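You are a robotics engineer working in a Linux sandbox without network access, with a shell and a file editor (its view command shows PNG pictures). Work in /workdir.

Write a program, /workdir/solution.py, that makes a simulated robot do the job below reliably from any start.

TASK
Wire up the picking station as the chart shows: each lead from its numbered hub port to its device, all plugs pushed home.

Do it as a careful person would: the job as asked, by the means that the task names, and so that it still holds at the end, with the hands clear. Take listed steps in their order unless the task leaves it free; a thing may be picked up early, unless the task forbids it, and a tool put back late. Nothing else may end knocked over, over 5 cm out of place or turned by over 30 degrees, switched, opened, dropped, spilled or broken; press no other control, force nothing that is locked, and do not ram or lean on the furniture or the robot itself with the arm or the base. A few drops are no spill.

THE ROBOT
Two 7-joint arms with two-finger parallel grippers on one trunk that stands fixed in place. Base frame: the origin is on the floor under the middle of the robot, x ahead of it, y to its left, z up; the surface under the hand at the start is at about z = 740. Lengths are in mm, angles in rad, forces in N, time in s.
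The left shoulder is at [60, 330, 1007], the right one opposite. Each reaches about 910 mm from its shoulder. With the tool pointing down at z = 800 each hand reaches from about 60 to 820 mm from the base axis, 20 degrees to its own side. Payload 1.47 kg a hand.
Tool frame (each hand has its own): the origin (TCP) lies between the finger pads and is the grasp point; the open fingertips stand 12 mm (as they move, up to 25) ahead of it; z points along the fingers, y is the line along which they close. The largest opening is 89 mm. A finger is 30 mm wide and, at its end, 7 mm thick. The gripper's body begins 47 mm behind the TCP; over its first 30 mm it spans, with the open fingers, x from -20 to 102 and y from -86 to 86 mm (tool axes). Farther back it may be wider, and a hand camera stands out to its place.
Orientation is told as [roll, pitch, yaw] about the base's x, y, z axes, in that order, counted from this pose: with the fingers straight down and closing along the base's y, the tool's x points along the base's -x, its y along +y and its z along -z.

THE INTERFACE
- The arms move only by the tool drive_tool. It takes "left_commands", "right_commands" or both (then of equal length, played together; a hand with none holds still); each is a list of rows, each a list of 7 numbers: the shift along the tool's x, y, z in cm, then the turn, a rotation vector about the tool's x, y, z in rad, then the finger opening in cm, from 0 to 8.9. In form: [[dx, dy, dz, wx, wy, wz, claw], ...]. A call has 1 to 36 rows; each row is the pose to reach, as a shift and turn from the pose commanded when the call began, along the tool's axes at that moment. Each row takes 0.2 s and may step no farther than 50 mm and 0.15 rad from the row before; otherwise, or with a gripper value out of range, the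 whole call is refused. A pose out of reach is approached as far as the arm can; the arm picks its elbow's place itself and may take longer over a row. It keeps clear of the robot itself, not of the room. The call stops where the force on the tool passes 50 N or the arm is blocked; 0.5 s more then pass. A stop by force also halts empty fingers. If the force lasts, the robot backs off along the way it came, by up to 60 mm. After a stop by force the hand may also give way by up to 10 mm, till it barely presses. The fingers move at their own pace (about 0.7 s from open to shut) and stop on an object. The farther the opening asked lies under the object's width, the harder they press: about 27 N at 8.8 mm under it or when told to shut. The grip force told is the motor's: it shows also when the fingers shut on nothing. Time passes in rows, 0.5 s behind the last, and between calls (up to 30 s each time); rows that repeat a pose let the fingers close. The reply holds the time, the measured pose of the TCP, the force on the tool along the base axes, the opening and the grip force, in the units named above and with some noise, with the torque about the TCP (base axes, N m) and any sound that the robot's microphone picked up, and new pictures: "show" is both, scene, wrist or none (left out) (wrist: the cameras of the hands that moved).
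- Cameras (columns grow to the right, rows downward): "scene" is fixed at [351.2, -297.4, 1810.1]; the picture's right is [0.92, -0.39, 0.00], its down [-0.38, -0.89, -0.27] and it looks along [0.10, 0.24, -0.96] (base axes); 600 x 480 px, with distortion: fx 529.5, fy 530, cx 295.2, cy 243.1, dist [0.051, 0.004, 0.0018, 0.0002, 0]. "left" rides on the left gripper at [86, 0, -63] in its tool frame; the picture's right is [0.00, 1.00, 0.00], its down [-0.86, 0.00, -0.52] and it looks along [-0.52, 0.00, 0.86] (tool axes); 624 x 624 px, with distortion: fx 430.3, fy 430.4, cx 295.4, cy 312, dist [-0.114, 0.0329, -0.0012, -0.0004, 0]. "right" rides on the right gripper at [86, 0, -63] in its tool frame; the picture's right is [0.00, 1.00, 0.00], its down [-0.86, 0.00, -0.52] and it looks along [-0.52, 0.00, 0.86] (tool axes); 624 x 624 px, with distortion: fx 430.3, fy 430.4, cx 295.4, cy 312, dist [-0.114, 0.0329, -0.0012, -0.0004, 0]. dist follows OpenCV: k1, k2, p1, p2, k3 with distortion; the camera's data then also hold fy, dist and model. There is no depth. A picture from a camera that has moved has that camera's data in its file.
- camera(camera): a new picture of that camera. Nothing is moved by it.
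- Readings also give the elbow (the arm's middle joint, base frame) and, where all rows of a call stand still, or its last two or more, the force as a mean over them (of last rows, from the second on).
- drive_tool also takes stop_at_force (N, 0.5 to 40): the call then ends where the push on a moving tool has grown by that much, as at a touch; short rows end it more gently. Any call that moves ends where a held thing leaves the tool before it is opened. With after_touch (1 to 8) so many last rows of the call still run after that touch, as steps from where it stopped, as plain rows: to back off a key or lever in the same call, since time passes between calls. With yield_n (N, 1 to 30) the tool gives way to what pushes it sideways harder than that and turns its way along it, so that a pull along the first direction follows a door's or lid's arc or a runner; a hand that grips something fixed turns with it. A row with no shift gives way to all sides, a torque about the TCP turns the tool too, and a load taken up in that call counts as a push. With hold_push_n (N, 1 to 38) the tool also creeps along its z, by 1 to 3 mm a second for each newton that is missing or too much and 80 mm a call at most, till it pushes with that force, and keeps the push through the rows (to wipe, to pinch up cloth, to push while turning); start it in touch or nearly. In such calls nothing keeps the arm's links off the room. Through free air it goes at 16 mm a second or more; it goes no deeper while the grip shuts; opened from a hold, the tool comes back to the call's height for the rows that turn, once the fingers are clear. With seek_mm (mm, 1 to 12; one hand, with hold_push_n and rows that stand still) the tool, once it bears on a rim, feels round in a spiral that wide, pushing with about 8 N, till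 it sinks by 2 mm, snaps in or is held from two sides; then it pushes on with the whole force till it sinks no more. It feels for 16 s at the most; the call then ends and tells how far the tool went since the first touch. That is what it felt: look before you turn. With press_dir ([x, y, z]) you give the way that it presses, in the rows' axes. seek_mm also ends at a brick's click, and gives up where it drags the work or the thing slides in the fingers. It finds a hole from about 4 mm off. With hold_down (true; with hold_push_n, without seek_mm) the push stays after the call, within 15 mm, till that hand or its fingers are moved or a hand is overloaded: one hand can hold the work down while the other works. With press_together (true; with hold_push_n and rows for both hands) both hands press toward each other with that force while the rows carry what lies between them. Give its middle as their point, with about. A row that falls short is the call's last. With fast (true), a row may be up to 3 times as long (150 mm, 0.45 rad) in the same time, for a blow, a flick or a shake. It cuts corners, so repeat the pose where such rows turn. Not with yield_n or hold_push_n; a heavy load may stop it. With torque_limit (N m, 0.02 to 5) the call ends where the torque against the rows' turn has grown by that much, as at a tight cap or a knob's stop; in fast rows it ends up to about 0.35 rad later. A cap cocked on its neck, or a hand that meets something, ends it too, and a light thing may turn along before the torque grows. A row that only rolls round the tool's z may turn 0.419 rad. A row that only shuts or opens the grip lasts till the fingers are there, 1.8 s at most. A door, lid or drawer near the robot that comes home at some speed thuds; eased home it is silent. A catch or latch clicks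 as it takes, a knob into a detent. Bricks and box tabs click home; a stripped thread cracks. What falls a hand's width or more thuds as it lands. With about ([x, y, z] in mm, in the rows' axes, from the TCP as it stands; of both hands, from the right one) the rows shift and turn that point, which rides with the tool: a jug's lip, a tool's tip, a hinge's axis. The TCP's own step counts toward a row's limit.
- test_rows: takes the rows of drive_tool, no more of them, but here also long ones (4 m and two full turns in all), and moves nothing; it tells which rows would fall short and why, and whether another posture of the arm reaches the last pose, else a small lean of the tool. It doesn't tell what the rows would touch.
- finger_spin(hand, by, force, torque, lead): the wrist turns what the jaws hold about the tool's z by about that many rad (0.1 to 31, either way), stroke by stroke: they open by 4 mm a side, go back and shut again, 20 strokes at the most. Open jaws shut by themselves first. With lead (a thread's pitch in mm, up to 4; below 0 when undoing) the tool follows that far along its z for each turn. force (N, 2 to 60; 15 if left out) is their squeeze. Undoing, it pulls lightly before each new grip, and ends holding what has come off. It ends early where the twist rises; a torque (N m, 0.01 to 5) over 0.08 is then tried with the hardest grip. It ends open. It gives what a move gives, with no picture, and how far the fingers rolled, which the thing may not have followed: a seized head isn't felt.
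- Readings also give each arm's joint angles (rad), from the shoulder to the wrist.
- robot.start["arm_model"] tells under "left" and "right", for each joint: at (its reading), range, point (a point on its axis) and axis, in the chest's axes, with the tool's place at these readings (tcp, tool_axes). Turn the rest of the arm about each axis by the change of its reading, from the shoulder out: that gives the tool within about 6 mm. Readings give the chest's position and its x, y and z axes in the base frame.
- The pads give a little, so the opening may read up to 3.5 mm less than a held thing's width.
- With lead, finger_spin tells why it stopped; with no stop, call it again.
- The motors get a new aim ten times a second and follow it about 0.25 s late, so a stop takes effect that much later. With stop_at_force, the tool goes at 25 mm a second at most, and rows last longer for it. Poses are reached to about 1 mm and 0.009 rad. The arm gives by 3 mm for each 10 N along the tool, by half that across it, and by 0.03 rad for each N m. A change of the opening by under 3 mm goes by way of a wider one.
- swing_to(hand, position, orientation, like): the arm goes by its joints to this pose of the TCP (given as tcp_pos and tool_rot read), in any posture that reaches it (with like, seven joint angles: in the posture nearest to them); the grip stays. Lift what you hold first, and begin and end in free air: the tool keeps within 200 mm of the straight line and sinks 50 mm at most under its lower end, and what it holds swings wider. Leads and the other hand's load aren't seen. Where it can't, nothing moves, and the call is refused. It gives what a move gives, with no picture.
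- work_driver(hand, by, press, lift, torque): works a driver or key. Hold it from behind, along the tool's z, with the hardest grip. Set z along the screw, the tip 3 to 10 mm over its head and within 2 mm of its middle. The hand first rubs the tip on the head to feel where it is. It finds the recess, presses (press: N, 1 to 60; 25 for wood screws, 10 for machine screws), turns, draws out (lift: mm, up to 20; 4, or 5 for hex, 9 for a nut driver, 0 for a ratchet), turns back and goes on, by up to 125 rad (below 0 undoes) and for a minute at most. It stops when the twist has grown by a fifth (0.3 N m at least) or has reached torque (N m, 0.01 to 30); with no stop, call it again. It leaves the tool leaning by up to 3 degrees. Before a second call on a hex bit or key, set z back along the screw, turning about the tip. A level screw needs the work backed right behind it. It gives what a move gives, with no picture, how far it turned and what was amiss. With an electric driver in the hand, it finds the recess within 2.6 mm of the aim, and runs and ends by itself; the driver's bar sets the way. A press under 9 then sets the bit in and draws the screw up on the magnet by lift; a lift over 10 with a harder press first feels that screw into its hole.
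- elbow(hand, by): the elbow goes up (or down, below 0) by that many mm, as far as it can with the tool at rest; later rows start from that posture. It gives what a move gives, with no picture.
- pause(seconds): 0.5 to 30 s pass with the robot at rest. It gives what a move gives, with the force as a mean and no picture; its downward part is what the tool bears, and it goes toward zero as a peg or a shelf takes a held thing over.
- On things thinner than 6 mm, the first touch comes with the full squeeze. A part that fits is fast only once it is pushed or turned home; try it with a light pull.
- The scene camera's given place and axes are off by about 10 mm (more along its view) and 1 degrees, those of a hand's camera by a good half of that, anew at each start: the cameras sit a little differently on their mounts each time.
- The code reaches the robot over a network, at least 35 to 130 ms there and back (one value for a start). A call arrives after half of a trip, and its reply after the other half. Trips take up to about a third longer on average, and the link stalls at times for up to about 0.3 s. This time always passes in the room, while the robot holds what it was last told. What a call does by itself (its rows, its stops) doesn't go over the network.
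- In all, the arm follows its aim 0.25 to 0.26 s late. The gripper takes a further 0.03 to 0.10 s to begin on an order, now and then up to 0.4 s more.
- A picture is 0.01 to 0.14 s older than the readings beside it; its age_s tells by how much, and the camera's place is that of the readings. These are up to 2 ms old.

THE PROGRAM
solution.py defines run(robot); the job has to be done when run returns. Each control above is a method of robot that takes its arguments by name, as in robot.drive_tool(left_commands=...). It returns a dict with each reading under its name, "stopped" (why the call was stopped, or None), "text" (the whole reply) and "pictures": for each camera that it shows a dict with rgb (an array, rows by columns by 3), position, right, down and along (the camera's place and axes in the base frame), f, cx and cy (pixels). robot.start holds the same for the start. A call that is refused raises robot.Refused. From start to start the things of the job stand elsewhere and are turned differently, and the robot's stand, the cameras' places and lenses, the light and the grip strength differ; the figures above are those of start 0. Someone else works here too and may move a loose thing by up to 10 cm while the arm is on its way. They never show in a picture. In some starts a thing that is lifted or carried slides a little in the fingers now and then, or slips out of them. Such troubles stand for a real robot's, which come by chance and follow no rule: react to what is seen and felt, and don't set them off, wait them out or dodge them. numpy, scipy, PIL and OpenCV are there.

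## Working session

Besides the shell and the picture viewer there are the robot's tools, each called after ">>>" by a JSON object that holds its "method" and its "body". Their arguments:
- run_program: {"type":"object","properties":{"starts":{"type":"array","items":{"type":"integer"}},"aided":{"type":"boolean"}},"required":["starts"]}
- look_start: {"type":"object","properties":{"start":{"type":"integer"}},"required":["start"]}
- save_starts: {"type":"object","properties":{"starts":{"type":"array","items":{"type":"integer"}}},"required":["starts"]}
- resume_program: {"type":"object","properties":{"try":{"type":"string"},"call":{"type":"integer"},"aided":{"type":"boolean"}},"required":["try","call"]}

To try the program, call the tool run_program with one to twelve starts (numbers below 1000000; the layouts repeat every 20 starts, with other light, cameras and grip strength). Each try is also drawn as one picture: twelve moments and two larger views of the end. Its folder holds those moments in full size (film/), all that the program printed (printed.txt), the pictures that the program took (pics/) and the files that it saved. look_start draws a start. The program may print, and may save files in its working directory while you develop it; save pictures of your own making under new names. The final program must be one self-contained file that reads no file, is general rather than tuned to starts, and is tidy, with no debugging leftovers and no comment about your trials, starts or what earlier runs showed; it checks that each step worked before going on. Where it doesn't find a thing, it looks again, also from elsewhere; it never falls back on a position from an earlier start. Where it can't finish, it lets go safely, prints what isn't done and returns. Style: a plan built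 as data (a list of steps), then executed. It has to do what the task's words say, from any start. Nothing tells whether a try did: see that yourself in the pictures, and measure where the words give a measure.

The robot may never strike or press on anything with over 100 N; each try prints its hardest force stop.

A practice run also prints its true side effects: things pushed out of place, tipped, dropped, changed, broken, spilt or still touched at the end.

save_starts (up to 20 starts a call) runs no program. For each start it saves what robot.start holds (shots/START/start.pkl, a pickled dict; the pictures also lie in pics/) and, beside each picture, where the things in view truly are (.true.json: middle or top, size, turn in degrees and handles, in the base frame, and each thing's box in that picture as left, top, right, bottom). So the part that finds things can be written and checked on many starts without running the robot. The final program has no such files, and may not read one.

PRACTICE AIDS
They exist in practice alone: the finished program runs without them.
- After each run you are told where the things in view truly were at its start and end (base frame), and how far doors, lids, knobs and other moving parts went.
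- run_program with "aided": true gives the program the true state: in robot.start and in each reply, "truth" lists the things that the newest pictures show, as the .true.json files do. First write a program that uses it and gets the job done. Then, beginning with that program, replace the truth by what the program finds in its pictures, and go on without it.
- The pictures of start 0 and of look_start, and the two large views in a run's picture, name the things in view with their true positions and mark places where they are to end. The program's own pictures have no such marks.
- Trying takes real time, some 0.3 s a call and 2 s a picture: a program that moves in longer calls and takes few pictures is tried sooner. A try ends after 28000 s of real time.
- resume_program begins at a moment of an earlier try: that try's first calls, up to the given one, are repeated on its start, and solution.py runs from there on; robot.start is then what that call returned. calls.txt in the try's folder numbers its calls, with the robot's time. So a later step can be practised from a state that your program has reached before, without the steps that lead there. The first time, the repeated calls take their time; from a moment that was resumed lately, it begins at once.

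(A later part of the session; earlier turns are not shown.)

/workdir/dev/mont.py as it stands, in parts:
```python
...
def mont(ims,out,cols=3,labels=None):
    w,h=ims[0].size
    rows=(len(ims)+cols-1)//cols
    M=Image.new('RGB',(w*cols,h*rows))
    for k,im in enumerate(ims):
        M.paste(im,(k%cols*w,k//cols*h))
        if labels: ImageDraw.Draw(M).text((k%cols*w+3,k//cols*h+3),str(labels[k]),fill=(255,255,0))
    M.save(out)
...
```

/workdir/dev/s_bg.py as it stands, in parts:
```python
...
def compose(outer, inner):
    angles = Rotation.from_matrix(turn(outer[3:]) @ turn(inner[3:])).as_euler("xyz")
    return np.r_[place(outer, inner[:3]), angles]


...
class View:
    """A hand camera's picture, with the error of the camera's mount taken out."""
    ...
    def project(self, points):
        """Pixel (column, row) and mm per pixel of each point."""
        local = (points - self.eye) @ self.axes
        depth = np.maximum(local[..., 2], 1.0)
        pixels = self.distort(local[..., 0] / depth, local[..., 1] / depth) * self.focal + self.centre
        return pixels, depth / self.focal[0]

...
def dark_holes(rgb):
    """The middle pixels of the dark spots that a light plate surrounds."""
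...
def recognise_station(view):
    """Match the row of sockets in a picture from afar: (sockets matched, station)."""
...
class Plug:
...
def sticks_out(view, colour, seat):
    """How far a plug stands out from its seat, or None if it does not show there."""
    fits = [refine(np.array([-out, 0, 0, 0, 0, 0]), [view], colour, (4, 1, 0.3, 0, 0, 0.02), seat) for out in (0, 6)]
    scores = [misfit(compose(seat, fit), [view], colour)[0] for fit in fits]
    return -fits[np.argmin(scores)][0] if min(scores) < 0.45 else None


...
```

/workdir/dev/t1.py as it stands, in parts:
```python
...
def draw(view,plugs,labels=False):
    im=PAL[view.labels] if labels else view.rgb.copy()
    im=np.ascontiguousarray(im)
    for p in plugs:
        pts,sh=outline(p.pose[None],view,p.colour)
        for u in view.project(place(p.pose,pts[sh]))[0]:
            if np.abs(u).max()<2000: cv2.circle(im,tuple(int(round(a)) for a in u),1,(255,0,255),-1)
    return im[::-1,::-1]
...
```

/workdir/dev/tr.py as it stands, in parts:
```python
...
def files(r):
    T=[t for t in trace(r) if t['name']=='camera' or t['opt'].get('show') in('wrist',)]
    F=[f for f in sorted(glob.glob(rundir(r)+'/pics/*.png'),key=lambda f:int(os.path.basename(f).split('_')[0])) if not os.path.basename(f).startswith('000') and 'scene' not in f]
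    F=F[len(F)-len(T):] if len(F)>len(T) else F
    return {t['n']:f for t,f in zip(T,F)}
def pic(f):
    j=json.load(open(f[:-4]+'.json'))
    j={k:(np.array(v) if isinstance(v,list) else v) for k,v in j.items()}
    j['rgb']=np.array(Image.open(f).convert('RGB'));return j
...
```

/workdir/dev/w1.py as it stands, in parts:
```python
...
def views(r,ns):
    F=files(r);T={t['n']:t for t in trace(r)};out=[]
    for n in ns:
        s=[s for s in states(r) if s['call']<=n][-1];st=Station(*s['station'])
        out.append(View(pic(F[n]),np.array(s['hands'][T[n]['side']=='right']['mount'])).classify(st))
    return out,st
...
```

```bash
cd /workdir/dev; cat p4_job.py; cat p5_dev.py; cat build.py
```

```text
# ---------------------------------------------------------------- the steps

SEARCH_POSES = ((340, 200, 990, 0, -0.3, 0.2), (320, 300, 950, 0, -0.5, 0.3), (420, 150, 1000, 0, -0.2, 0.1))
CALIBRATION_POSES = (  # of the left hand, in the station's frame
    (-130, 70, 100, 0, -0.45, 0.1), (-75, 110, 130, 0.4, 0.05, 0.2), (-120, 300, 105, 0, -0.4, 0.3),
    (-90, 230, 110, -0.3, -0.1, 1.1), (-90, 100, 108, -0.42, 0, 1.57),
    (-90, 70, 108, 0.42, 0, -1.57), (-90, 200, 110, 0.35, -0.1, -1.3),
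)
CLOSE_LOOKS = (  # of the hand, from the plug: away from the camera, sideways, up
    (-10, 55, 115), (55, 0, 115), (-10, -55, 115),
)
DOUBTFUL = 0.33  # misfit
DETOUR = 4.0     # cost of laying a plug down first
ATTEMPTS = 7     # for each lead and round
ROUNDS = 3
CARRY_HEIGHT = 100.0
TIPPING_ROLL = 0.8
HALF_TURN = np.array([0, 0, 0, 0, 0, np.pi])


class Job:
    def __init__(self, robot):
        self.robot = robot
        self.hands = [Hand(robot, "left"), Hand(robot, "right")]
        self.station = None
        self.seated = {}     # socket: colour
        self.last_left = {}  # colour: how far to the left its loose plugs were last seen
        self.failed = []     # grips that did not work on the lead in hand
        self.inspected = False

    # ------------------------------------------------------------ getting about

    def rest(self, hand):
        """Bring an arm to its side, into its usual posture."""
        pose = mirrored(REST, hand.sign)
        if not hand.is_at(pose, 30):
            hand.move(*hand.route(pose))
        if not hand.is_at(pose, 30) or np.abs(hand.joints - REST_JOINTS).max() > 0.9:
            print("  swing", hand.side, hand.pose, hand.joints)  # DEV
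            if hand.pose[2] < pose[2] - 80:
                hand.go(at_height(hand.pose, pose[2] - 80))
            hand.swing(pose, REST_JOINTS)

    def use(self, hand):
        """Get the other arm out of this one's way."""
        for other in self.hands:
            if other is not hand:
                self.rest(other)
        return hand

    def hand_for(self, pose):
        return self.use(min(self.hands, key=lambda hand: hand.strain(pose)))

    def see(self, hand, pose):
        """A labelled picture from this pose, without the plugs that are home."""
        view = hand.look(pose).classify(self.station)
        for socket, colour in self.seated.items():
            corners = lattice((BOOT_END - 2, BODY[0]), (-11.5, 11.5), (-9.5, 9.5))
            view.hide(place(self.station.seat(socket), corners), colour)
        return view

    def withdraw(self):
        """Let go of whatever a hand holds near the table, and lift the hands clear."""
        for hand in self.hands:
            if hand.opening == 0 and hand.width > 2.5:
                low = off_the_table(at_height(hand.pose, TABLE_LEVEL + FINGER_TIP + 6), PLUG_OPENING, self.station)
                hand.move(low, step=5, stop_at_force=3)
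                hand.grip(max(PLUG_OPENING, hand.width + 6))
            if hand.pose[2] < TABLE_LEVEL + TRAVEL_HEIGHT - 30:
                hand.move(at_height(hand.pose, TABLE_LEVEL + TRAVEL_HEIGHT), step=20)

    def park(self):
        self.withdraw()
        for hand in self.hands:
            self.rest(hand)

    def recover(self, trouble):
        print(trouble)
        try:
            self.park()
        except Trouble as further:
            print(further)

    # ------------------------------------------------------------ the station

    def find_station(self):
        views = (hand.view(self.robot.start) for hand in self.hands)
        further = (self.use(hand).look(mirrored(pose, hand.sign)) for hand in self.hands for pose in SEARCH_POSES)
        for view in itertools.chain(views, further):
            matched, self.station = recognise_station(view)
            print("station", matched)  # DEV
            if matched > 5.5:
                return
        raise Trouble("the row of sockets was not found")

    def calibrate(self):
        """Measure the station and both cameras' mounts from close pictures of the sockets."""
        shots = []
        for hand in self.hands:
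            self.use(hand)
            for pose in CALIBRATION_POSES:
                picture = hand.look(self.station.pose_at(*mirrored(pose, hand.sign))).picture
                shots.append((hand.side, picture, dark_holes(picture["rgb"])))
        for within in (22, 8):
            self.fit_station(shots, within, leeway=10)
        self.station = Station(*self.station.pose[:2], self.feel_table(), self.station.heading)
        if self.fit_station(shots, 3, leeway=0.15, wobble=0.07) > 0.6:
            raise Trouble("the sockets do not lie as expected")

    def fit_station(self, shots, within, **leeways):
        mounts = {hand.side: hand.mount for hand in self.hands}
        sightings = [(side, picture, match_holes(View(picture, mounts[side]), holes, self.station, within))
                     for side, picture, holes in shots]
        sightings = [sighting for sighting in sightings if sighting[2]]
        if any(sum(len(pairs) for side, _, pairs in sightings if side == own) < 8 for own in mounts):
            raise Trouble("too few sockets were seen from close by")
        self.station, mounts, error = adjust(self.station, mounts, sightings, **leeways)
        print("calibration", self.station.pose * [1, 1, 1, 0, 0, 1000], round(error, 2), *[m * [1, 1, 1, 1e3, 1e3, 1e3] for m in mounts.values()], [len(s[2]) for s in sightings])  # DEV
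        for hand in self.hands:
            hand.mount = mounts[hand.side]
        return error

    def feel_table(self):
        """Touch a bare spot with the fingertips. Returns the table's level."""
        view = self.overview(-250)
        spots = place(self.station.pose, lattice(np.arange(-170, -79, 10), np.arange(-400, -99, 10), [0]))
        patch = lattice(*[np.arange(-32, 33, 2)] * 2, [0])
        taken = (view.label_at(view.project(spots[:, None] + patch)[0]) != BARE).sum(1)
        for spot in spots[taken.argsort()[:40:15]]:
            touch = np.r_[spot + [0, 0, FINGER_TIP], 0, 0, -np.pi / 2]
            hand = self.hand_for(touch)
            hand.opening = PLUG_OPENING
            hand.go(*hand.route(lifted(touch, 20)))
            stopped = hand.move(lifted(touch, -6), step=1.5, hold=2, stop_at_force=3)["stopped"]
            level = hand.pose[2] - FINGER_TIP
            print("  table", level, hand.force, hand.pose)  # DEV
            self.withdraw()
            if stopped and abs(level - self.station.table) < 2.5:
                return level
        raise Trouble("the table was not felt where it was seen")

    # ------------------------------------------------------------ finding loose plugs

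    def overview(self, left, ahead=70, up=260):
        """Look out over the table from above the sockets."""
        pose = self.station.pose_at(-ahead, left, up, yaw=np.pi)
        hand = self.hand_for(pose)
        hand.opening = WIDE_OPEN
        return self.see(hand, pose)

    def sightings(self, colour):
        """Yield (plugs, view) for each overview that shows loose plugs of this colour, doubtful ones late."""
        port, device = (SOCKETS[socket] for socket in CHART[colour])
        first = self.last_left.get(colour, (port + device) / 2)
        lefts = [first, *sorted((-400, -200, 0, 200, 400), key=lambda left: abs(left - first))]
        for ahead, up in ((70, 260), (170, 200)):
            doubtful = []
            for left in lefts:
                view = self.overview(left, ahead, up)
                plugs = find_plugs(view, colour, self.station)
                self.report("overview", plugs, view)  # DEV
                if plugs and min(map(self.doubt, plugs)) < DOUBTFUL:
                    yield plugs, view
                elif plugs:
                    doubtful.append((plugs, view))
            yield from sorted(doubtful, key=lambda sighting: min(map(self.doubt, sighting[0])))

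    def doubt(self, plug):
        """A plug's misfit, and more for each grip that failed at its place."""
        return plug.misfit + 0.07 * sum(plug.gap(grip.spot) < 10 for grip in self.failed)

    def examine(self, plug):
        """Measure a plug from close by. Returns it with the clutter around it, or None if it is not there."""
        hand = self.hand_for(np.r_[plug.pose[:2], self.station.table + 60, 0, 0, 0])
        hand.opening = PLUG_OPENING
        yaw = hand.middle_yaw(plug.pose)
        yaw += np.clip(wrap(plug.pose[5] + np.pi - yaw), -2.1, 2.1)
        views, corners = [], place(plug.pose, BODY_CORNERS)
        for offset in CLOSE_LOOKS:
            pose = compose(np.r_[plug.pose[:2], self.station.table, 0, 0, yaw], np.r_[offset, 0, 0, 0])
            for _ in range(12):
                if self.station.hides(corners[self.station.in_front(corners) > 2], place(pose, CAMERA)).any():
                    pose[:3] -= 7 * self.station.inward
            while self.station.clearance(place(pose, gripper_shell(hand.opening))) < 15:
                pose[:3] += [0, 0, 8] - 2 * self.station.inward
            views.append(self.see(hand, pose))
        fits = [fit for colour in CHART for fit in measure_plugs(views, colour, self.station, plug.pose)]
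        self.report("close", fits, views[-1])  # DEV
        own = [fit for fit in fits if fit.colour == plug.colour and fit.gap(plug.pose) < 45]
        if not own:
            return None
        plug = min(own, key=lambda fit: fit.misfit + max(fit.gap(plug.pose) - 10, 0) / 100)
        others = [fit for fit in fits if fit.gap(plug.pose) > 12 or fit.colour not in (plug.colour, "white")]
        return plug, clutter_around(plug, views, others + self.seated_plugs(), self.station)

    def seated_plugs(self):
        return [Plug(colour, self.station.seat(socket), 0.0) for socket, colour in self.seated.items()]

    def open_sockets(self, colour):
        return sorted((socket for socket in CHART[colour] if socket not in self.seated), key=SOCKETS.get)

    def pair_off(self, plugs):
        """Give each plug an open socket, so that the lead's legs do not cross. The handiest pair comes first."""
        sockets = self.open_sockets(plugs[0].colour)
        plugs = sorted((plug for plug in plugs if plug.misfit < plugs[0].misfit + 0.2), key=self.doubt)
        if len(sockets) < 2 or len(plugs) < 2:
            return [(plug, sockets[0]) for plug in plugs]
        if unplace(plugs[0].pose, plugs[1].pose[:3])[1] < 0:
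            plugs = plugs[::-1]

        def effort(pair):
            plug, socket = pair
            clutter = solid_clutter([other for other in plugs if other is not plug])
            cost = self.choose_grip(plug, clutter, socket, DETOUR)[0]
            return cost + self.station.in_front(plug.pose[:3]) / 80 + 12 * self.doubt(plug)

        return sorted(zip(plugs, sockets), key=effort)

    def locate(self, colour):
        """Find a loose plug of this colour: the plug, the clutter around it, its socket and an overview."""
        for plugs, view in self.sightings(colour):
            for plug, socket in self.pair_off(plugs):
                found = self.examine(plug)
                if found:
                    self.last_left[colour] = self.station.local(found[0].pose[:3])[1]
                    return (*found, socket, view)
        return None

    # ------------------------------------------------------------ handling loose plugs

    def choose_grip(self, plug, clutter, socket, detour):
        """The least cost, its grip, and whether the plug goes straight into the socket with that grip."""
        seat = self.station.seat(socket)
        best = (np.inf, None, False)
        for grip in grips_for(plug, self.hands, clutter, self.station):
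            cost = grip.cost + 1.5 * sum(map(grip.likeness, self.failed))
            if cost < best[0]:
                direct = grip.plugs_in(plug, seat, self.station)
                cost += grip.hand.strain(seat) if direct else detour
                if cost < best[0]:
                    best = (cost, grip, direct)
        return best

    def pick(self, plug, grip):
        """Shut the fingers on the plug. Returns its pose in the hand."""
        hand = self.use(grip.hand)
        hand.opening = grip.hold.opening
        above = backed_off(grip.pose, 20)
        hand.go(*hand.route(above), hold=1)
        hand.settle(above)
        hand.go(grip.pose, step=5, hold=1, stop_at_force=6)
        hand.settle(grip.pose)
        reply = hand.grip(0, "wrist")
        print("  gripped", hand.pose - hand.wound(grip.pose), hand.width, hand.force)  # DEV
        least, most = WIDTHS[grip.hold.part]
        if not least < hand.width < most:
            width = hand.width
            hand.grip(grip.hold.opening)
            raise Trouble(f"the fingers shut to {width:.0f} mm, not on the plug's {grip.hold.part}")
        self.check_hold(hand, grip.held(plug, hand.pose), plug.colour, reply)  # DEV
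        return grip.held(plug, hand.pose)

    def carry(self, hand, target, level):
        """Bring the hand with its plug over the target, at this level or above, without tugging at the cable."""
        width, shell = hand.width, gripper_shell(PLUG_OPENING)
        way = np.linspace(hand.pose, hand.wound(target), 20)
        while level < TABLE_LEVEL + TRAVEL_HEIGHT and any(
                self.station.clearance(place(at_height(pose, level), shell)) < 4 for pose in way):
            level += 10
        hand.go(at_height(hand.pose, level), at_height(target, level), step=15, hold=1, stop_at_force=6)
        if hand.width < width - 2:
            raise Trouble("the plug slipped out of the fingers")

    def put_down(self, hand, target, opening):
        """Carry the held plug low to where the hand is at the target, and let go."""
        self.carry(hand, target, max(hand.pose[2], target[2] + 25))
        hand.move(lifted(target, 8), step=10, stop_at_force=4)
        hand.move(target, step=3, stop_at_force=3)
        hand.grip(opening)
        hand.move(backed_off(hand.pose, 18), step=6, stop_at_force=6)

    def lay_aside(self, plug, grip, held, socket, view, rolls):
        """Lay the held plug down, rolled by one of these angles, where it can be taken for its socket."""
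        hand, seat = grip.hand, self.station.seat(socket)
        opening = min(grip.hold.opening, hand.width + 8)
        headings = np.r_[plug.pose[5], self.station.heading + np.array([-1.5, 0, 1.5])]
        for spot, roll in itertools.product(free_spots(plug, view, self.station, seat, headings)[:400], rolls):
            target = off_the_table(compose(spot + [0, 0, 0, roll, 0, 0], invert(held)), opening, self.station)
            handy = any(other.reaches(compose(spot, HALF_TURN)) and other.reaches(compose(seat, HALF_TURN))
                        for other in self.hands)
            if handy and hand.reaches(target) and self.station.clearance(place(target, gripper_shell(opening))) > 5:
                print("  lay aside at", self.station.local(spot[:3]), spot[5], roll)  # DEV
                return self.put_down(hand, target, opening)
        raise Trouble("there is no free place to lay the plug")

    # ------------------------------------------------------------ sockets

    def check_hold(self, hand, held, colour, reply=None):  # DEV
        view = hand.view(reply).classify(self.station)  # DEV
        fitted = refine(held, [view], colour, (3, 0.3, 3, 0, 0.1, 0.02), hand.pose)  # DEV
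        print("  in hand", CALLS[0], held[[0, 2, 4, 5]], (fitted - held)[[0, 1, 2, 4]], "perp %.1f" % (0.7 * (fitted - held)[[0, 2]].sum()), misfit(compose(hand.pose, held), [view], colour), misfit(compose(hand.pose, fitted), [view], colour))  # DEV

    def push_home(self, hand, home):
        """Push the held plug in, till the hand is at home or past it. Returns whether the plug snapped in."""
        reply = hand.move(home + np.r_[10 * self.station.inward, 0, 0, 0], step=1.5, hold=2, stop_at_force=15)
        print("  pushed", hand.pose - hand.wound(home), hand.force, reply.get("heard"), bool(reply["stopped"]))  # DEV
        if "snap" not in reply.get("heard", "") and reply["stopped"] and hand.width > WIDTHS["sides"][0]:
            direction = self.station.inward @ turn(hand.pose[3:]) @ TOOL_AXES
            reply = hand.drive([hand.aim] * 3, hold_push_n=16, seek_mm=4, press_dir=direction.tolist())
            print("  sought", hand.pose - hand.wound(home), hand.force, reply.get("heard"), reply["stopped"])  # DEV
        return "snap" in reply.get("heard", "") and (home - hand.pose)[:3] @ self.station.inward < 5

    def plug_in(self, plug, grip, held, socket):
        hand, seat = grip.hand, self.station.seat(socket)
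        ready = compose(before_socket(seat, plug.colour), invert(held))
        self.carry(hand, ready, self.station.table + CARRY_HEIGHT)
        hand.go(ready, step=10, hold=1, stop_at_force=6)
        hand.settle(ready)
        self.check_hold(hand, held, plug.colour)  # DEV
        if not self.push_home(hand, compose(seat, invert(held))):
            hand.move(ready, step=5)
            hand.move(at_height(ready, self.station.table + CARRY_HEIGHT), step=15, stop_at_force=6)
            self.put_down(hand, compose(plug.pose, invert(held)), grip.hold.opening)
            raise Trouble(f"the plug did not go into {socket}")
        self.seated[socket] = plug.colour
        hand.grip(PLUG_OPENING)
        aside = unplace(seat, compose(hand.pose, held)[:3])[1]
        self.station = Station(*self.station.pose_at(0, 0.25 * np.clip(aside, -1.5, 1.5), 0)[[0, 1, 2, 5]])

    def wire(self, colour):
        """Plug in both ends of a lead. A plug that cannot be taken for that is first laid in the open."""
        self.failed, detour = [], DETOUR
        for _ in range(ATTEMPTS):
            if not self.open_sockets(colour):
                return
            self.inspected, grip = False, None
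            try:
                found = self.locate(colour)
                if not found:
                    return print(f"no loose {colour} plug was found")
                plug, clutter, socket, view = found
                cost, grip, direct = self.choose_grip(plug, clutter, socket, detour)
                if not grip:
                    raise Trouble("no hand gets at the plug")
                print("  grip", socket, grip.hand.side, grip.hold.part, grip.hold.spot, grip.hold.opening, grip.pose, round(grip.cost, 2), round(cost, 2), direct)  # DEV
                held = self.pick(plug, grip)
                on_edge = grip.hold.part == "sides" and grip.hand.width < BODY[1] + BODY[2]
                if on_edge and colour in FLAT_TIPPED:
                    self.lay_aside(plug, grip, held, socket, view, (TIPPING_ROLL, -TIPPING_ROLL))
                elif direct:
                    self.plug_in(plug, grip, held, socket)
                    detour = DETOUR
                else:
                    self.lay_aside(plug, grip, held, socket, view, (0,))
                    detour += 1.5
                self.withdraw()
            except Trouble as trouble:
                if grip:
                    self.failed.append(grip)
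                self.recover(f"{colour} lead: {trouble}")

    def press_again(self, socket, out):
        """Grip a plug that sticks out of its socket by so much and push it. Returns whether it is there."""
        pose = compose(self.station.seat(socket), np.array([-6.5 - out, 0, 0, 0, 0.17, np.pi]))
        pose = backed_off(pose, FINGER_TIP - 4)
        hand = self.hand_for(pose)
        hand.opening = PLUG_OPENING
        hand.go(*hand.route(lifted(pose, 25)))
        hand.go(pose, step=5, hold=1, stop_at_force=5)
        hand.grip(0)
        there = hand.width > WIDTHS["sides"][0]
        if there:
            hand.move(pose + np.r_[(out + 8) * self.station.inward, 0, 0, 0], step=1.5, hold=2, stop_at_force=15)
        print("  pressed again", socket, there, hand.pose - hand.wound(pose), hand.force)  # DEV
        hand.grip(PLUG_OPENING)
        self.withdraw()
        return there

    def inspect(self):
        """Look down on the sockets: press home what sticks out, and note what is missing."""
        if self.inspected:
            return
        self.inspected = True
        for left in (295, 70, -70, -295):
            pose = self.station.pose_at(-85, left, 160, pitch=0.3, yaw=np.pi)
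            hand = self.hand_for(pose)
            hand.opening = WIDE_OPEN
            view = hand.look(pose).classify(self.station)
            for socket, colour in list(self.seated.items()):
                if abs(SOCKETS[socket] - left) > 100 or SOCKETS[socket] * left < 0:
                    continue
                out = sticks_out(view, colour, self.station.seat(socket))
                print("  inspect", socket, out and round(out, 1), CALLS[0])  # DEV
                if out is None or out > 1.8:
                    self.inspected = False
                    try:
                        if not self.press_again(socket, min(out or 0, 10)):
                            del self.seated[socket]
                    except Trouble as trouble:
                        self.recover(f"{socket}: {trouble}")

    def report(self, what, plugs, view):  # DEV
        print(f"  {what} #{CALLS[0]}", " ".join(f"{p.colour[:2]}{self.station.local(p.pose[:3]).round(1).tolist()}r{p.pose[3]:.2f}p{p.pose[4]:.2f}h{np.degrees(wrap(p.pose[5])):.0f}m{p.misfit:.2f}" for p in plugs))  # DEV


def make_plan():
    """The steps, as (name, arguments). Leads next to the station come first; later rounds mend what is amiss."""
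    wiring = [("wire", (colour,)) for colour in ("red", "yellow", "orange", "white", "green", "blue")]
    return [("find_station", ()), ("calibrate", ()), *(wiring + [("inspect", ())]) * ROUNDS, ("park", ())]


def run(robot):
    robot = Recorder(robot)  # DEV
    job = Job(robot)
    plan = make_plan()
    plan = dev_plan(job, plan)  # DEV
    try:
        for name, arguments in plan:
            dev_step(job, name, arguments)  # DEV
            getattr(job, name)(*arguments)
    except Trouble as trouble:
        job.recover(f"Stopped: {trouble}")
    dev_step(job, "end", ())  # DEV
    if STEPS: return print("seated", job.seated)  # DEV
    for colour, sockets in CHART.items():
        for socket in sockets:
            if socket not in job.seated:
                print(f"Not done: the {colour} lead is not plugged into {socket}")


# ---- development only
import time as _time, json as _json
np.set_printoptions(precision=2, suppress=True, linewidth=220)
CALLS = [0]; LAST = [-1]
class Recorder:
    def __init__(self, robot):
        self.r = robot; self.start = robot.start; self.Refused = robot.Refused; self.t = robot.start["time_s"]; self.f = open("trace.txt", "w")
    def __getattr__(self, name):
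        def call(**kw):
            rep = getattr(self.r, name)(**kw); CALLS[0] += 1; self.t = rep.get("time_s", self.t)
            odd = [l for l in rep["text"].split("\n") if "reach" in l or "left the" in l or "slip" in l or "blocked" in l or "passes" in l or "over 50" in l]
            if odd: print("   !", CALLS[0], odd)
            if rep.get("heard"): print("   heard", CALLS[0], rep["heard"])
            side = "left" if "left_commands" in kw or kw.get("hand") == "left" or kw.get("camera") == "left" else "right"
            self.f.write(_json.dumps(dict(n=CALLS[0], name=name, side=side, rows=len(kw.get(side + "_commands", [])), opt={k: v for k, v in kw.items() if "commands" not in k},
                t=self.t, stopped=rep.get("stopped"), **{k[len(side) + 1:]: v for k, v in rep.items() if k.startswith(side + "_")}), default=lambda a: np.asarray(a).tolist()) + "\n"); self.f.flush()
            return rep
        return call
def dev_step(job, name, arguments):
    if CALLS[0] != LAST[0] or name != "wire": print(f"== {name} {arguments} call {CALLS[0]} t {job.robot.t}")
    LAST[0] = CALLS[0]
    if job.station is not None:
        with open("states.txt", "a") as f:
            f.write(_json.dumps(dict(call=CALLS[0], step=[name, list(arguments)], station=[*job.station.pose[:3], job.station.heading], seated=job.seated, last_left=job.last_left,
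                hands=[dict(mount=h.mount.tolist(), yaw=h.pose[5], opening=h.opening) for h in job.hands])) + "\n")
def dev_plan(job, plan):
    if RESUME:
        job.station = Station(*RESUME["station"]); job.seated = RESUME["seated"]; job.last_left = RESUME["last_left"]; CALLS[0] = RESUME["call"]
        for h, s in zip(job.hands, RESUME["hands"]):
            h.mount = np.array(s["mount"]); h.opening = s["opening"]
        plan = plan[[[n, list(a)] for n, a in plan].index(RESUME["step"]):]
    return plan[:STEPS] if STEPS else plan
"""build.py final | dev [steps [run call]]"""
import sys,json,glob
src=''.join(open(f'/workdir/dev/{p}').read() for p in ('p1_model.py','p2_see.py','p3_hand.py','p4_job.py'))
if sys.argv[1]=='final':
    out='\n'.join(l for l in src.split('\n') if not l.endswith('# DEV'))
    while '\n\n\n\n' in out: out=out.replace('\n\n\n\n','\n\n\n')
else:
    steps=int(sys.argv[2]) if len(sys.argv)>2 else 0
    res=None
    if len(sys.argv)>3:
        d=glob.glob(f'/workdir/runs/{sys.argv[3]}*')[0]
        res=[s for s in map(json.loads,open(d+'/states.txt')) if s['call']==int(sys.argv[4])][-1]
        print(d,res['step'])
    out=src+open('/workdir/dev/p5_dev.py').read()+f'STEPS = {steps}\nRESUME = {res!r}\n'
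    open('/workdir/dev/s.py','w').write(out)
open('/workdir/solution.py','w').write(out)
```

```bash
cd /workdir/dev; cat w1.py; cat tr.py; cat lg.sh; ls ../runs; ./lg.sh 012 | tail -70
```

```text
from s import *
from tr import *
from t1 import draw
import sys,mont
def views(r,ns):
    F=files(r);T={t['n']:t for t in trace(r)};out=[]
    for n in ns:
        s=[s for s in states(r) if s['call']<=n][-1];st=Station(*s['station'])
        out.append(View(pic(F[n]),np.array(s['hands'][T[n]['side']=='right']['mount'])).classify(st))
    return out,st
if __name__=='__main__':
    V,st=views(sys.argv[1],[int(a) for a in sys.argv[3:]]);c=sys.argv[2]
    P=[p for p in measure_plugs(V[:3],c,st,find_plugs(V[0],c,st)[0].pose)]
    print([(p.pose,p.misfit) for p in P])
    ims=[Image.fromarray(draw(v,P,l)) for l in (0,1) for v in V]
    mont.mont([i.resize((470,470)) for i in ims],'../v/a.png',len(V))
"""tr.py RUN first last : trace lines;  pic(run,n) gives the picture of call n"""
import sys,json,glob,os,numpy as np
from PIL import Image
def rundir(r): return sorted(glob.glob(f'/workdir/runs/{r}*'))[0]
def trace(r): return [json.loads(l) for l in open(rundir(r)+'/trace.txt')]
def files(r):
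    T=[t for t in trace(r) if t['name']=='camera' or t['opt'].get('show') in('wrist',)]
    F=[f for f in sorted(glob.glob(rundir(r)+'/pics/*.png'),key=lambda f:int(os.path.basename(f).split('_')[0])) if not os.path.basename(f).startswith('000') and 'scene' not in f]
    F=F[len(F)-len(T):] if len(F)>len(T) else F
    return {t['n']:f for t,f in zip(T,F)}
def pic(f):
    j=json.load(open(f[:-4]+'.json'))
    j={k:(np.array(v) if isinstance(v,list) else v) for k,v in j.items()}
    j['rgb']=np.array(Image.open(f).convert('RGB'));return j
def states(r): return [json.loads(l) for l in open(rundir(r)+'/states.txt')]
if __name__=='__main__':
    if sys.argv[1]=='pics':
        F=files(sys.argv[2]);ns=[int(a) for a in sys.argv[4:]];size=int(sys.argv[3])
        import mont
        ns=[min(F,key=lambda k:abs(k-n)) for n in ns]
        mont.mont([Image.open(F[n]).convert('RGB').rotate(180).resize((size,size),Image.LANCZOS) for n in ns],'/workdir/v/a.png',min(len(ns),max(1,1900//size)),ns)
    else:
      for t in trace(sys.argv[1]):
        if int(sys.argv[2])<=t['n']<=int(sys.argv[3]): print(t['n'],t['side'][0],t['rows'],t['t'],t.get('tcp_pos'),t.get('tool_rot'),'F',t.get('force'),'T',t.get('wrist_torque'),'w',t.get('width'),'el',t.get('elbow'),{k:v for k,v in t['opt'].items() if v!='none'},(t['stopped'] or '')[:60])
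#!/bin/bash
# compact log
grep -v "heard .* snap" /workdir/runs/$1*/printed.txt | awk '!(($1=="grip") && $0==p){print} {p=$0}' | sed -E 's/ \[[-0-9., e]+, [-0-9., e]+\]$//; s/stopped in row 3 \((left|right) hand\): //; s/; the commanded pose.*//; s/r0.00p0.00//g; s/, 6.5\]/]/g; s/  +/ /g; s/hand out of reach, approached as far as the arm can: //' | cut -c1-${2:-190}
002_start0
003_start0
004_start0
005_start0
006_start0
007_start10
007_start3
007_start6
007_start7
008_start0
009_start1
009_start6
010_start1
011_start1
012_start6
 gripped [-0.32 -0.41 0.24 -0. 0. 0. ] 7.5 [-0.18 0.13 0.02]
 in hand 232 [-30.44 -19.8 0. 3.14] [ 0.29 0.52 -0.73 0.07] perp -0.3 [0.21] [0.08]
 lay aside at [-137.96 219.51 6.5 ] 4.124961334923917 0
 overview #239 bl[-251.5, 175.6]h-111m0.17 bl[-123.0, 183.4]h-84m0.23
 close #242 bl[-123.1, 184.4]h-82m0.25
 grip BIN CAMERA left boot (-31, 0) 12 [371.26 116.53 767.95 0.2 0. 1.71] 3.53 9.03 False
 gripped [ 0.24 -0.43 -0.65 0. -0. -0. ] 7.0 [ 0.05 0.04 -0.09]
 in hand 246 [-30.59 -21.15 -0. -3.14] [ 0.78 -0.1 -1.46 0.05] perp -0.5 [0.23] [0.19]
 lay aside at [-93.19 244.42 6.5 ] 4.848147593147263 0
 overview #253 bl[-79.7, 240.1]h-43m0.13 bl[-251.6, 175.5]h-109m0.18
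 close #256 bl[-79.7, 240.0, 7.5]r0.00p0.08h-43m0.11
 grip BIN CAMERA left sides (-6.5, 0) 27.0 [408.56 146.48 769. 0. 0.09 2.39] 1.33 2.49 True
 gripped [ 0.64 0.52 0. 0. 0.01 -0. ] 16.9 [-0.15 -0.28 0.12]
 in hand 260 [ -6.18 -22.12 0.18 -3.14] [ 0.07 -0.53 -0.43 0.02] perp -0.2 [0.24] [0.1]
 in hand 264 [ -6.18 -22.12 0.18 -3.14] [ 0.14 -0.66 -1.32 -0.03] perp -0.8 [0.36] [0.25]
 pushed [-0.66 -0.39 -0.37 0. 0. -0. ] [-0.3 0.2 0.5] snap True
 overview #268 bl[-251.7, 175.6]h-109m0.17
 close #271 bl[-251.9, 175.5]h-106m0.12
 grip HUB 2 left sides (-6.5, 0) 27.0 [244.15 82.98 767.56 0. 0. 1.29] 0.77 2.37 True
 gripped [ 0.25 -0.58 0.14 0. 0. -0. ] 17.1 [-0.07 -0.04 -0.1 ]
 in hand 276 [ -5.93 -21.16 0. -3.14] [-0.39 0.06 -0.81 0.01] perp -0.8 [0.1] [0.06]
 in hand 279 [ -5.93 -21.16 0. -3.14] [-1.17 -0.11 -1.12 -0.04] perp -1.6 [0.5] [0.46]
 pushed [-0.52 -0.85 0.3 -0.01 -0. 0. ] [-0.8 -0.2 -1.1] snap True
== inspect () call 282 t 697.7
 inspect GRIPPER DRIVE 0.4 283
 inspect ARM LINK 0.5 283
 inspect BIN CAMERA 1.1 283
 inspect HUB 1 0.7 285
 inspect HUB 3 -0.1 285
 inspect HUB 2 0.3 285
 inspect HUB 6 -0.0 286
 inspect HUB 5 0.7 286
 inspect HUB 4 4.2 286
 pressed again HUB 4 True [ 1.1 -0.49 -0.46 0. -0.01 0.01] [ 0.5 -0.3 0.3]
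 inspect SIGNAL LAMP -0.5 293
 inspect WRIST CAMERA -0.3 293
 inspect FORCE SENSOR -0.3 293
== wire ('red',) call 293 t 719.0
== inspect () call 293 t 719.0
 inspect GRIPPER DRIVE 0.3 295
 inspect ARM LINK 0.4 295
 inspect BIN CAMERA 1.0 295
 inspect HUB 1 0.8 297
 inspect HUB 3 0.0 297
 inspect HUB 2 0.3 297
 inspect HUB 6 0.1 298
 inspect HUB 5 0.4 298
 inspect HUB 4 4.0 298
 pressed again HUB 4 True [-0.46 -0.39 1.34 -0. -0.01 0. ] [ 0. -0.3 0.4]
 inspect SIGNAL LAMP -1.0 305
 inspect WRIST CAMERA -0.6 305
 inspect FORCE SENSOR -0.6 305
== wire ('red',) call 305 t 743.2
== inspect () call 305 t 743.2
 inspect GRIPPER DRIVE 0.3 307
 inspect ARM LINK 0.4 307
 inspect BIN CAMERA 1.1 307
 inspect HUB 1 0.6 309
 inspect HUB 3 -0.1 309
 inspect HUB 2 0.3 309
 inspect HUB 6 -0.1 310
 inspect HUB 5 0.4 310
 inspect HUB 4 4.3 310
 pressed again HUB 4 True [ 0.07 -0.09 1.94 0.01 -0.01 -0. ] [-2.4 -2.8 1.3]
 inspect SIGNAL LAMP -0.8 317
 inspect WRIST CAMERA -0.3 317
 inspect FORCE SENSOR -0.1 317
== park () call 317 t 769.2
 swing right [ 378. -510.9 1077.7 -0. 0.01 -3.14] [-1.61 -0.63 0.79 2.08 0.44 1.54 -0.95]
== end () call 319 t 773.2
```

```bash
cd /workdir/dev; python3 build.py dev; cat t1.py | head -40; cat > w2.py <<'E'
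from w1 import *
r=sys.argv[1];n=int(sys.argv[2]);c=sys.argv[3];sock=sys.argv[4]
V,st=views(r,[n]);v=V[0]
seat=st.seat(sock)
out=sticks_out(v,c,seat);print(out)
P=[Plug(c,compose(seat,np.array([-(out or 0),0,0,0,0,0])),0)]
P0=[Plug(c,seat,0)]
px=v.project(seat[:3])[0].astype(int)
box=(px[0]-70,px[1]-70,px[0]+70,px[1]+70)
ims=[Image.fromarray(v.rgb).crop(box).resize((560,560),Image.LANCZOS)]+[Image.fromarray(draw(v,p,1)).resize((624,624)).crop(box).resize((560,560),Image.LANCZOS) for p in (P,P0)]
mont.mont(ims,'../v/a.png',3)
E
python3 w2.py 012 286 white "HUB 4"
```

```text
import pickle,json,time,sys
from s import *
from PIL import Image
np.set_printoptions(precision=2,suppress=True,linewidth=200)
PAL=np.array([[128,128,128],[0,0,0],[255,0,0],[0,0,255],[0,200,0],[255,255,255],[255,128,0],[255,255,0]],np.uint8)
def draw(view,plugs,labels=False):
    im=PAL[view.labels] if labels else view.rgb.copy()
    im=np.ascontiguousarray(im)
    for p in plugs:
        pts,sh=outline(p.pose[None],view,p.colour)
        for u in view.project(place(p.pose,pts[sh]))[0]:
            if np.abs(u).max()<2000: cv2.circle(im,tuple(int(round(a)) for a in u),1,(255,0,255),-1)
    return im[::-1,::-1]
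if __name__=='__main__':
  ims=[]
  for i in range(20):
    S=pickle.load(open(f'../shots/{i}/start.pkl','rb'))
    r=[recognise_station(View(S['pictures'][s])) for s in ('left','right')]
    print(i,[(round(a,1),b.pose[[0,1,5]] if b else None) for a,b in r])
    st=max(r,key=lambda a:a[0])[1]
    if st is None: continue
    for side in ('left','right'):
        t=time.time()
        v=View(S['pictures'][side]).classify(st)
        P=[p for c in CHART for p in find_plugs(v,c,st)]
        print('   ',side,round(time.time()-t,1),' '.join(f'{p.colour[:2]}{st.local(p.pose[:3])[:2].round().astype(int).tolist()}h{np.degrees(wrap(p.pose[5])):.0f}m{p.misfit:.2f}' for p in P))
        if i in (3,4,19): ims+=[Image.fromarray(draw(v,P,True))]
  import mont;mont.mont(ims,'../v/a.png',3)
4.217357913408021
```

View /workdir/v/a.png

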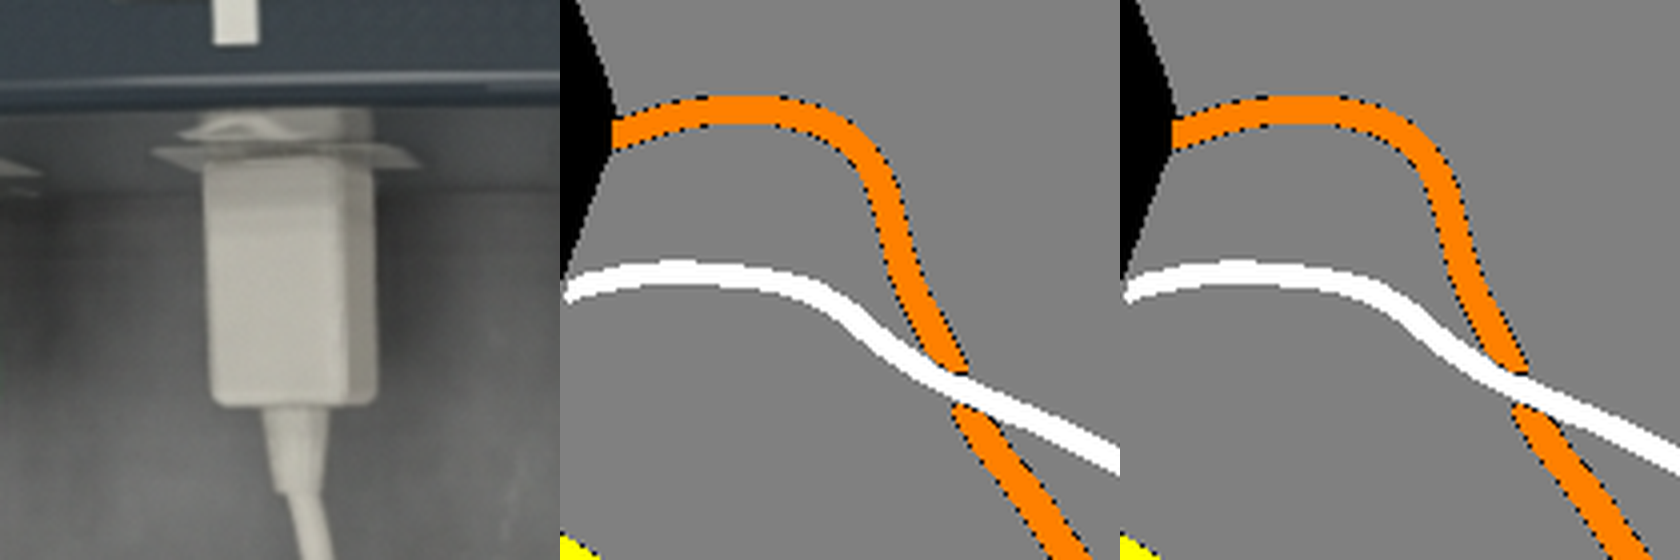

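```bash
cd /workdir/dev; sed -i 's/Image.fromarray(draw(v,p,1))/Image.fromarray(draw(v,p,1)[::-1,::-1])/' w2.py; python3 w2.py 012 286 white "HUB 4"
```

```text
4.217357913408021
```

View /workdir/v/a.png

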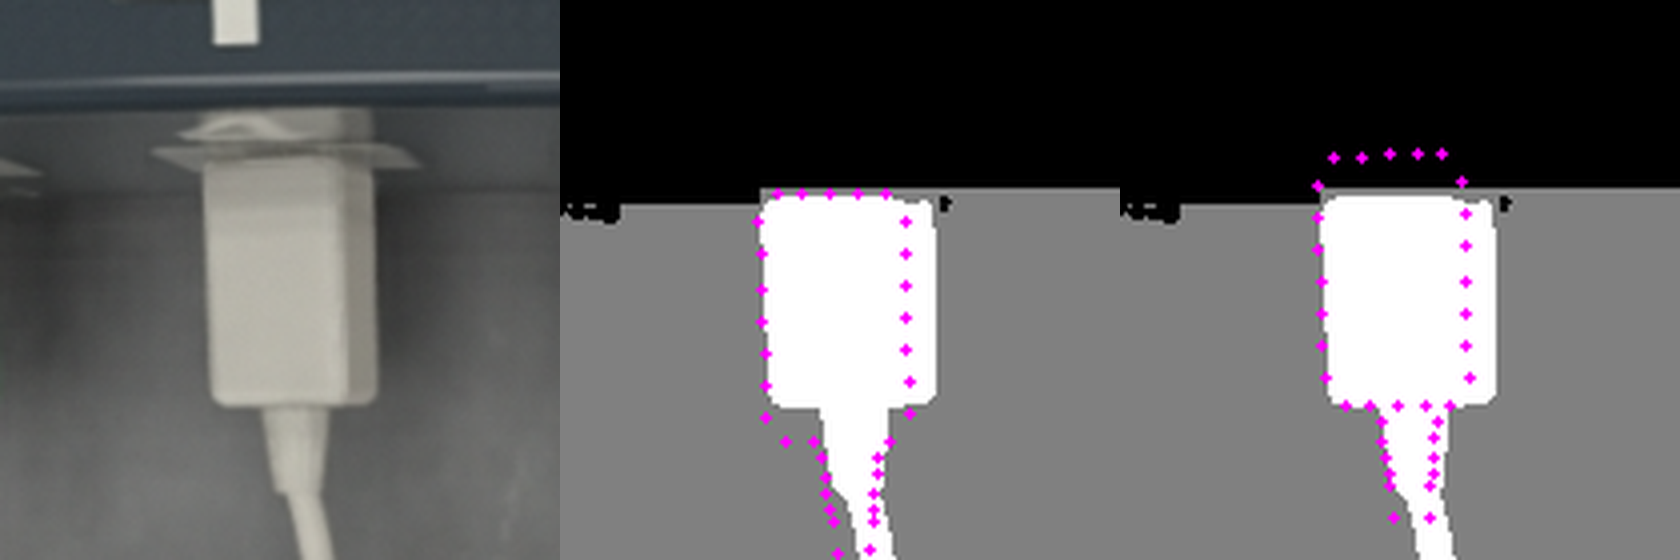

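```bash
cd /workdir/dev; ./lg.sh 012 | head -24; python3 tr.py 012 1 8; cat > w3.py <<'E'
from w1 import *
r=sys.argv[1];F=files(r);ims=[]
for n in map(int,sys.argv[2:]):
    p=pic(F[n]);im=p['rgb'].copy()
    for u in dark_holes(p['rgb']): cv2.circle(im,tuple(np.rint(u).astype(int).tolist()),7,(255,0,255),1)
    print(n,recognise_station(View(p))[0]);ims.append(Image.fromarray(im))
mont.mont(ims,'../v/a.png',3)
E
python3 - <<'E'
import sys;sys.path.insert(0,'/workdir/dev')
from tr import *
print(list(files('012'))[:8])
E
```

```text
== find_station () call 0 t 0.0
station 2.0
station 2.0
station 3.9996061039091204
station 0.0
station 4.997931227394622
station 8.993403663387644
== calibrate () call 9 t 24.1
 swing left [ 379.4 506.4 1082.2 0. 0. 3.14] [ 0.83 -0.8 -0.88 2.05 -0.58 1.65 0.07]
calibration [493.94 -99.49 739.85 0. 0. -2.06] 0.32 [ 1.5 2.13 0.5 -3.22 1.64 3.23] [-5.39 1.77 -2.96 11.26 -1.63 -3.51]
calibration [493.96 -99.61 739.83 0. 0. -1.93] 0.34 [ 1.43 2.03 0.49 -3.44 1.83 3.31] [-5.29 2.33 -3. 13.13 -2.54 -4.3 ]
 table 740.1 [-0.9 0.3 0.5] [ 414.5 -201.3 765.1 0. -0. -1.57]
calibration [493.91 -99.5 740.06 0. 0. -1.81] 0.03 [ 1.6 2.17 0.5 -3.44 1.1 2.42] [-5.07 2.38 -3.05 12.96 -2.68 -2.4 ]
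== wire ('red',) call 35 t 96.4
 overview #37 re[-122.8, 215.2]h-93m0.15 re[-159.4, 214.5]h-92m0.18
 close #40 re[-122.8, 215.8]h-90m0.12 re[-159.6, 215.3]h-91m0.14
 grip GRIPPER DRIVE left sides (-6.5, 0) 27.0 [371.55 122.98 767.56 0. 0. 1.57] 0.99 2.21 True
 gripped [-0.35 0.32 -0.26 0. 0. 0. ] 16.7 [-0.02 -0.18 0.21]
 in hand 45 [ -6.82 -20.74 0. 3.14] [-0.2 -0.05 -0.24 -0.01] perp -0.3 [0.14] [0.13]
 in hand 49 [ -6.82 -20.74 0. 3.14] [-0.39 -0.07 -1.02 -0.03] perp -1.0 [0.3] [0.28]
 pushed [-0.72 -0.34 0.2 0. -0.01 0. ] [-1. -0.7 -0.5] snap True
 overview #53 re[-157.8, 213.3]h-94m0.16
 close #56 re[-158.1, 213.7]h-93m0.12
 grip HUB 1 left sides (-6.5, 0) 27.0 [336.46 120.84 767.56 0. 0. 1.53] 0.9 2.4 True
1 r 22 5.2 [387.4, -499.1, 1076.8] [-0.003, 0.0, 2.768] F [0.3, 0.7, -0.7] T [0.02, 0.0, 0.0] w 88.6 el [21.1, -283.3, 1300.2] {} 
2 r 3 6.4 [380.1, -509.2, 1080.5] [0.004, 0.0, -3.142] F [-1.0, -0.1, 0.4] T [0.02, -0.02, 0.02] w 88.6 el [18.0, -281.6, 1299.0] {} 
3 l 8 8.6 [341.7, 201.7, 988.8] [-0.001, -0.297, 0.195] F [0.9, -0.1, 0.3] T [0.03, 0.01, 0.02] w 88.8 el [-102.9, 388.5, 1246.7] {'show': 'wrist'} 
4 l 4 10.1 [325.2, 293.8, 963.8] [0.0, -0.503, 0.304] F [0.5, 0.2, -0.1] T [-0.02, 0.0, -0.03] w 88.8 el [-188.4, 388.7, 1160.7] {'show': 'wrist'} 
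5 l 6 12.0 [420.8, 150.3, 1001.2] [-0.002, -0.197, 0.101] F [0.3, -0.2, -0.5] T [-0.01, 0.02, -0.01] w 88.8 el [5.4, 351.0, 1299.9] {'show': 'wrist'} 
6 l 22 17.1 [384.2, 478.7, 1074.6] [0.0, -0.019, 2.889] F [0.6, 0.0, 0.9] T [-0.03, -0.02, 0.03] w 88.8 el [-2.8, 311.6, 1298.1] {} 
7 l 2 18.1 [381.0, 508.6, 1082.0] [0.002, 0.002, -3.142] F [0.0, 0.0, -0.7] T [-0.01, -0.03, 0.01] w 88.8 el [4.1, 312.8, 1298.2] {} 
8 r 21 22.9 [343.7, -226.7, 998.1] [-0.003, -0.271, -0.457] F [0.1, 0.3, -0.6] T [0.0, 0.04, 0.02] w 88.6 el [-110.0, -353.7, 1251.5] {} 
[3, 4, 5, 9, 13, 14, 15, 16]
```

```bash
cd /workdir/dev; python3 w3.py 012 3 4 5 9 13 15
```

```text
3 3.9996061039091204
4 0.0
5 4.997931227394622
9 8.993403663387644
13 0.0
15 2.997714356821385
```

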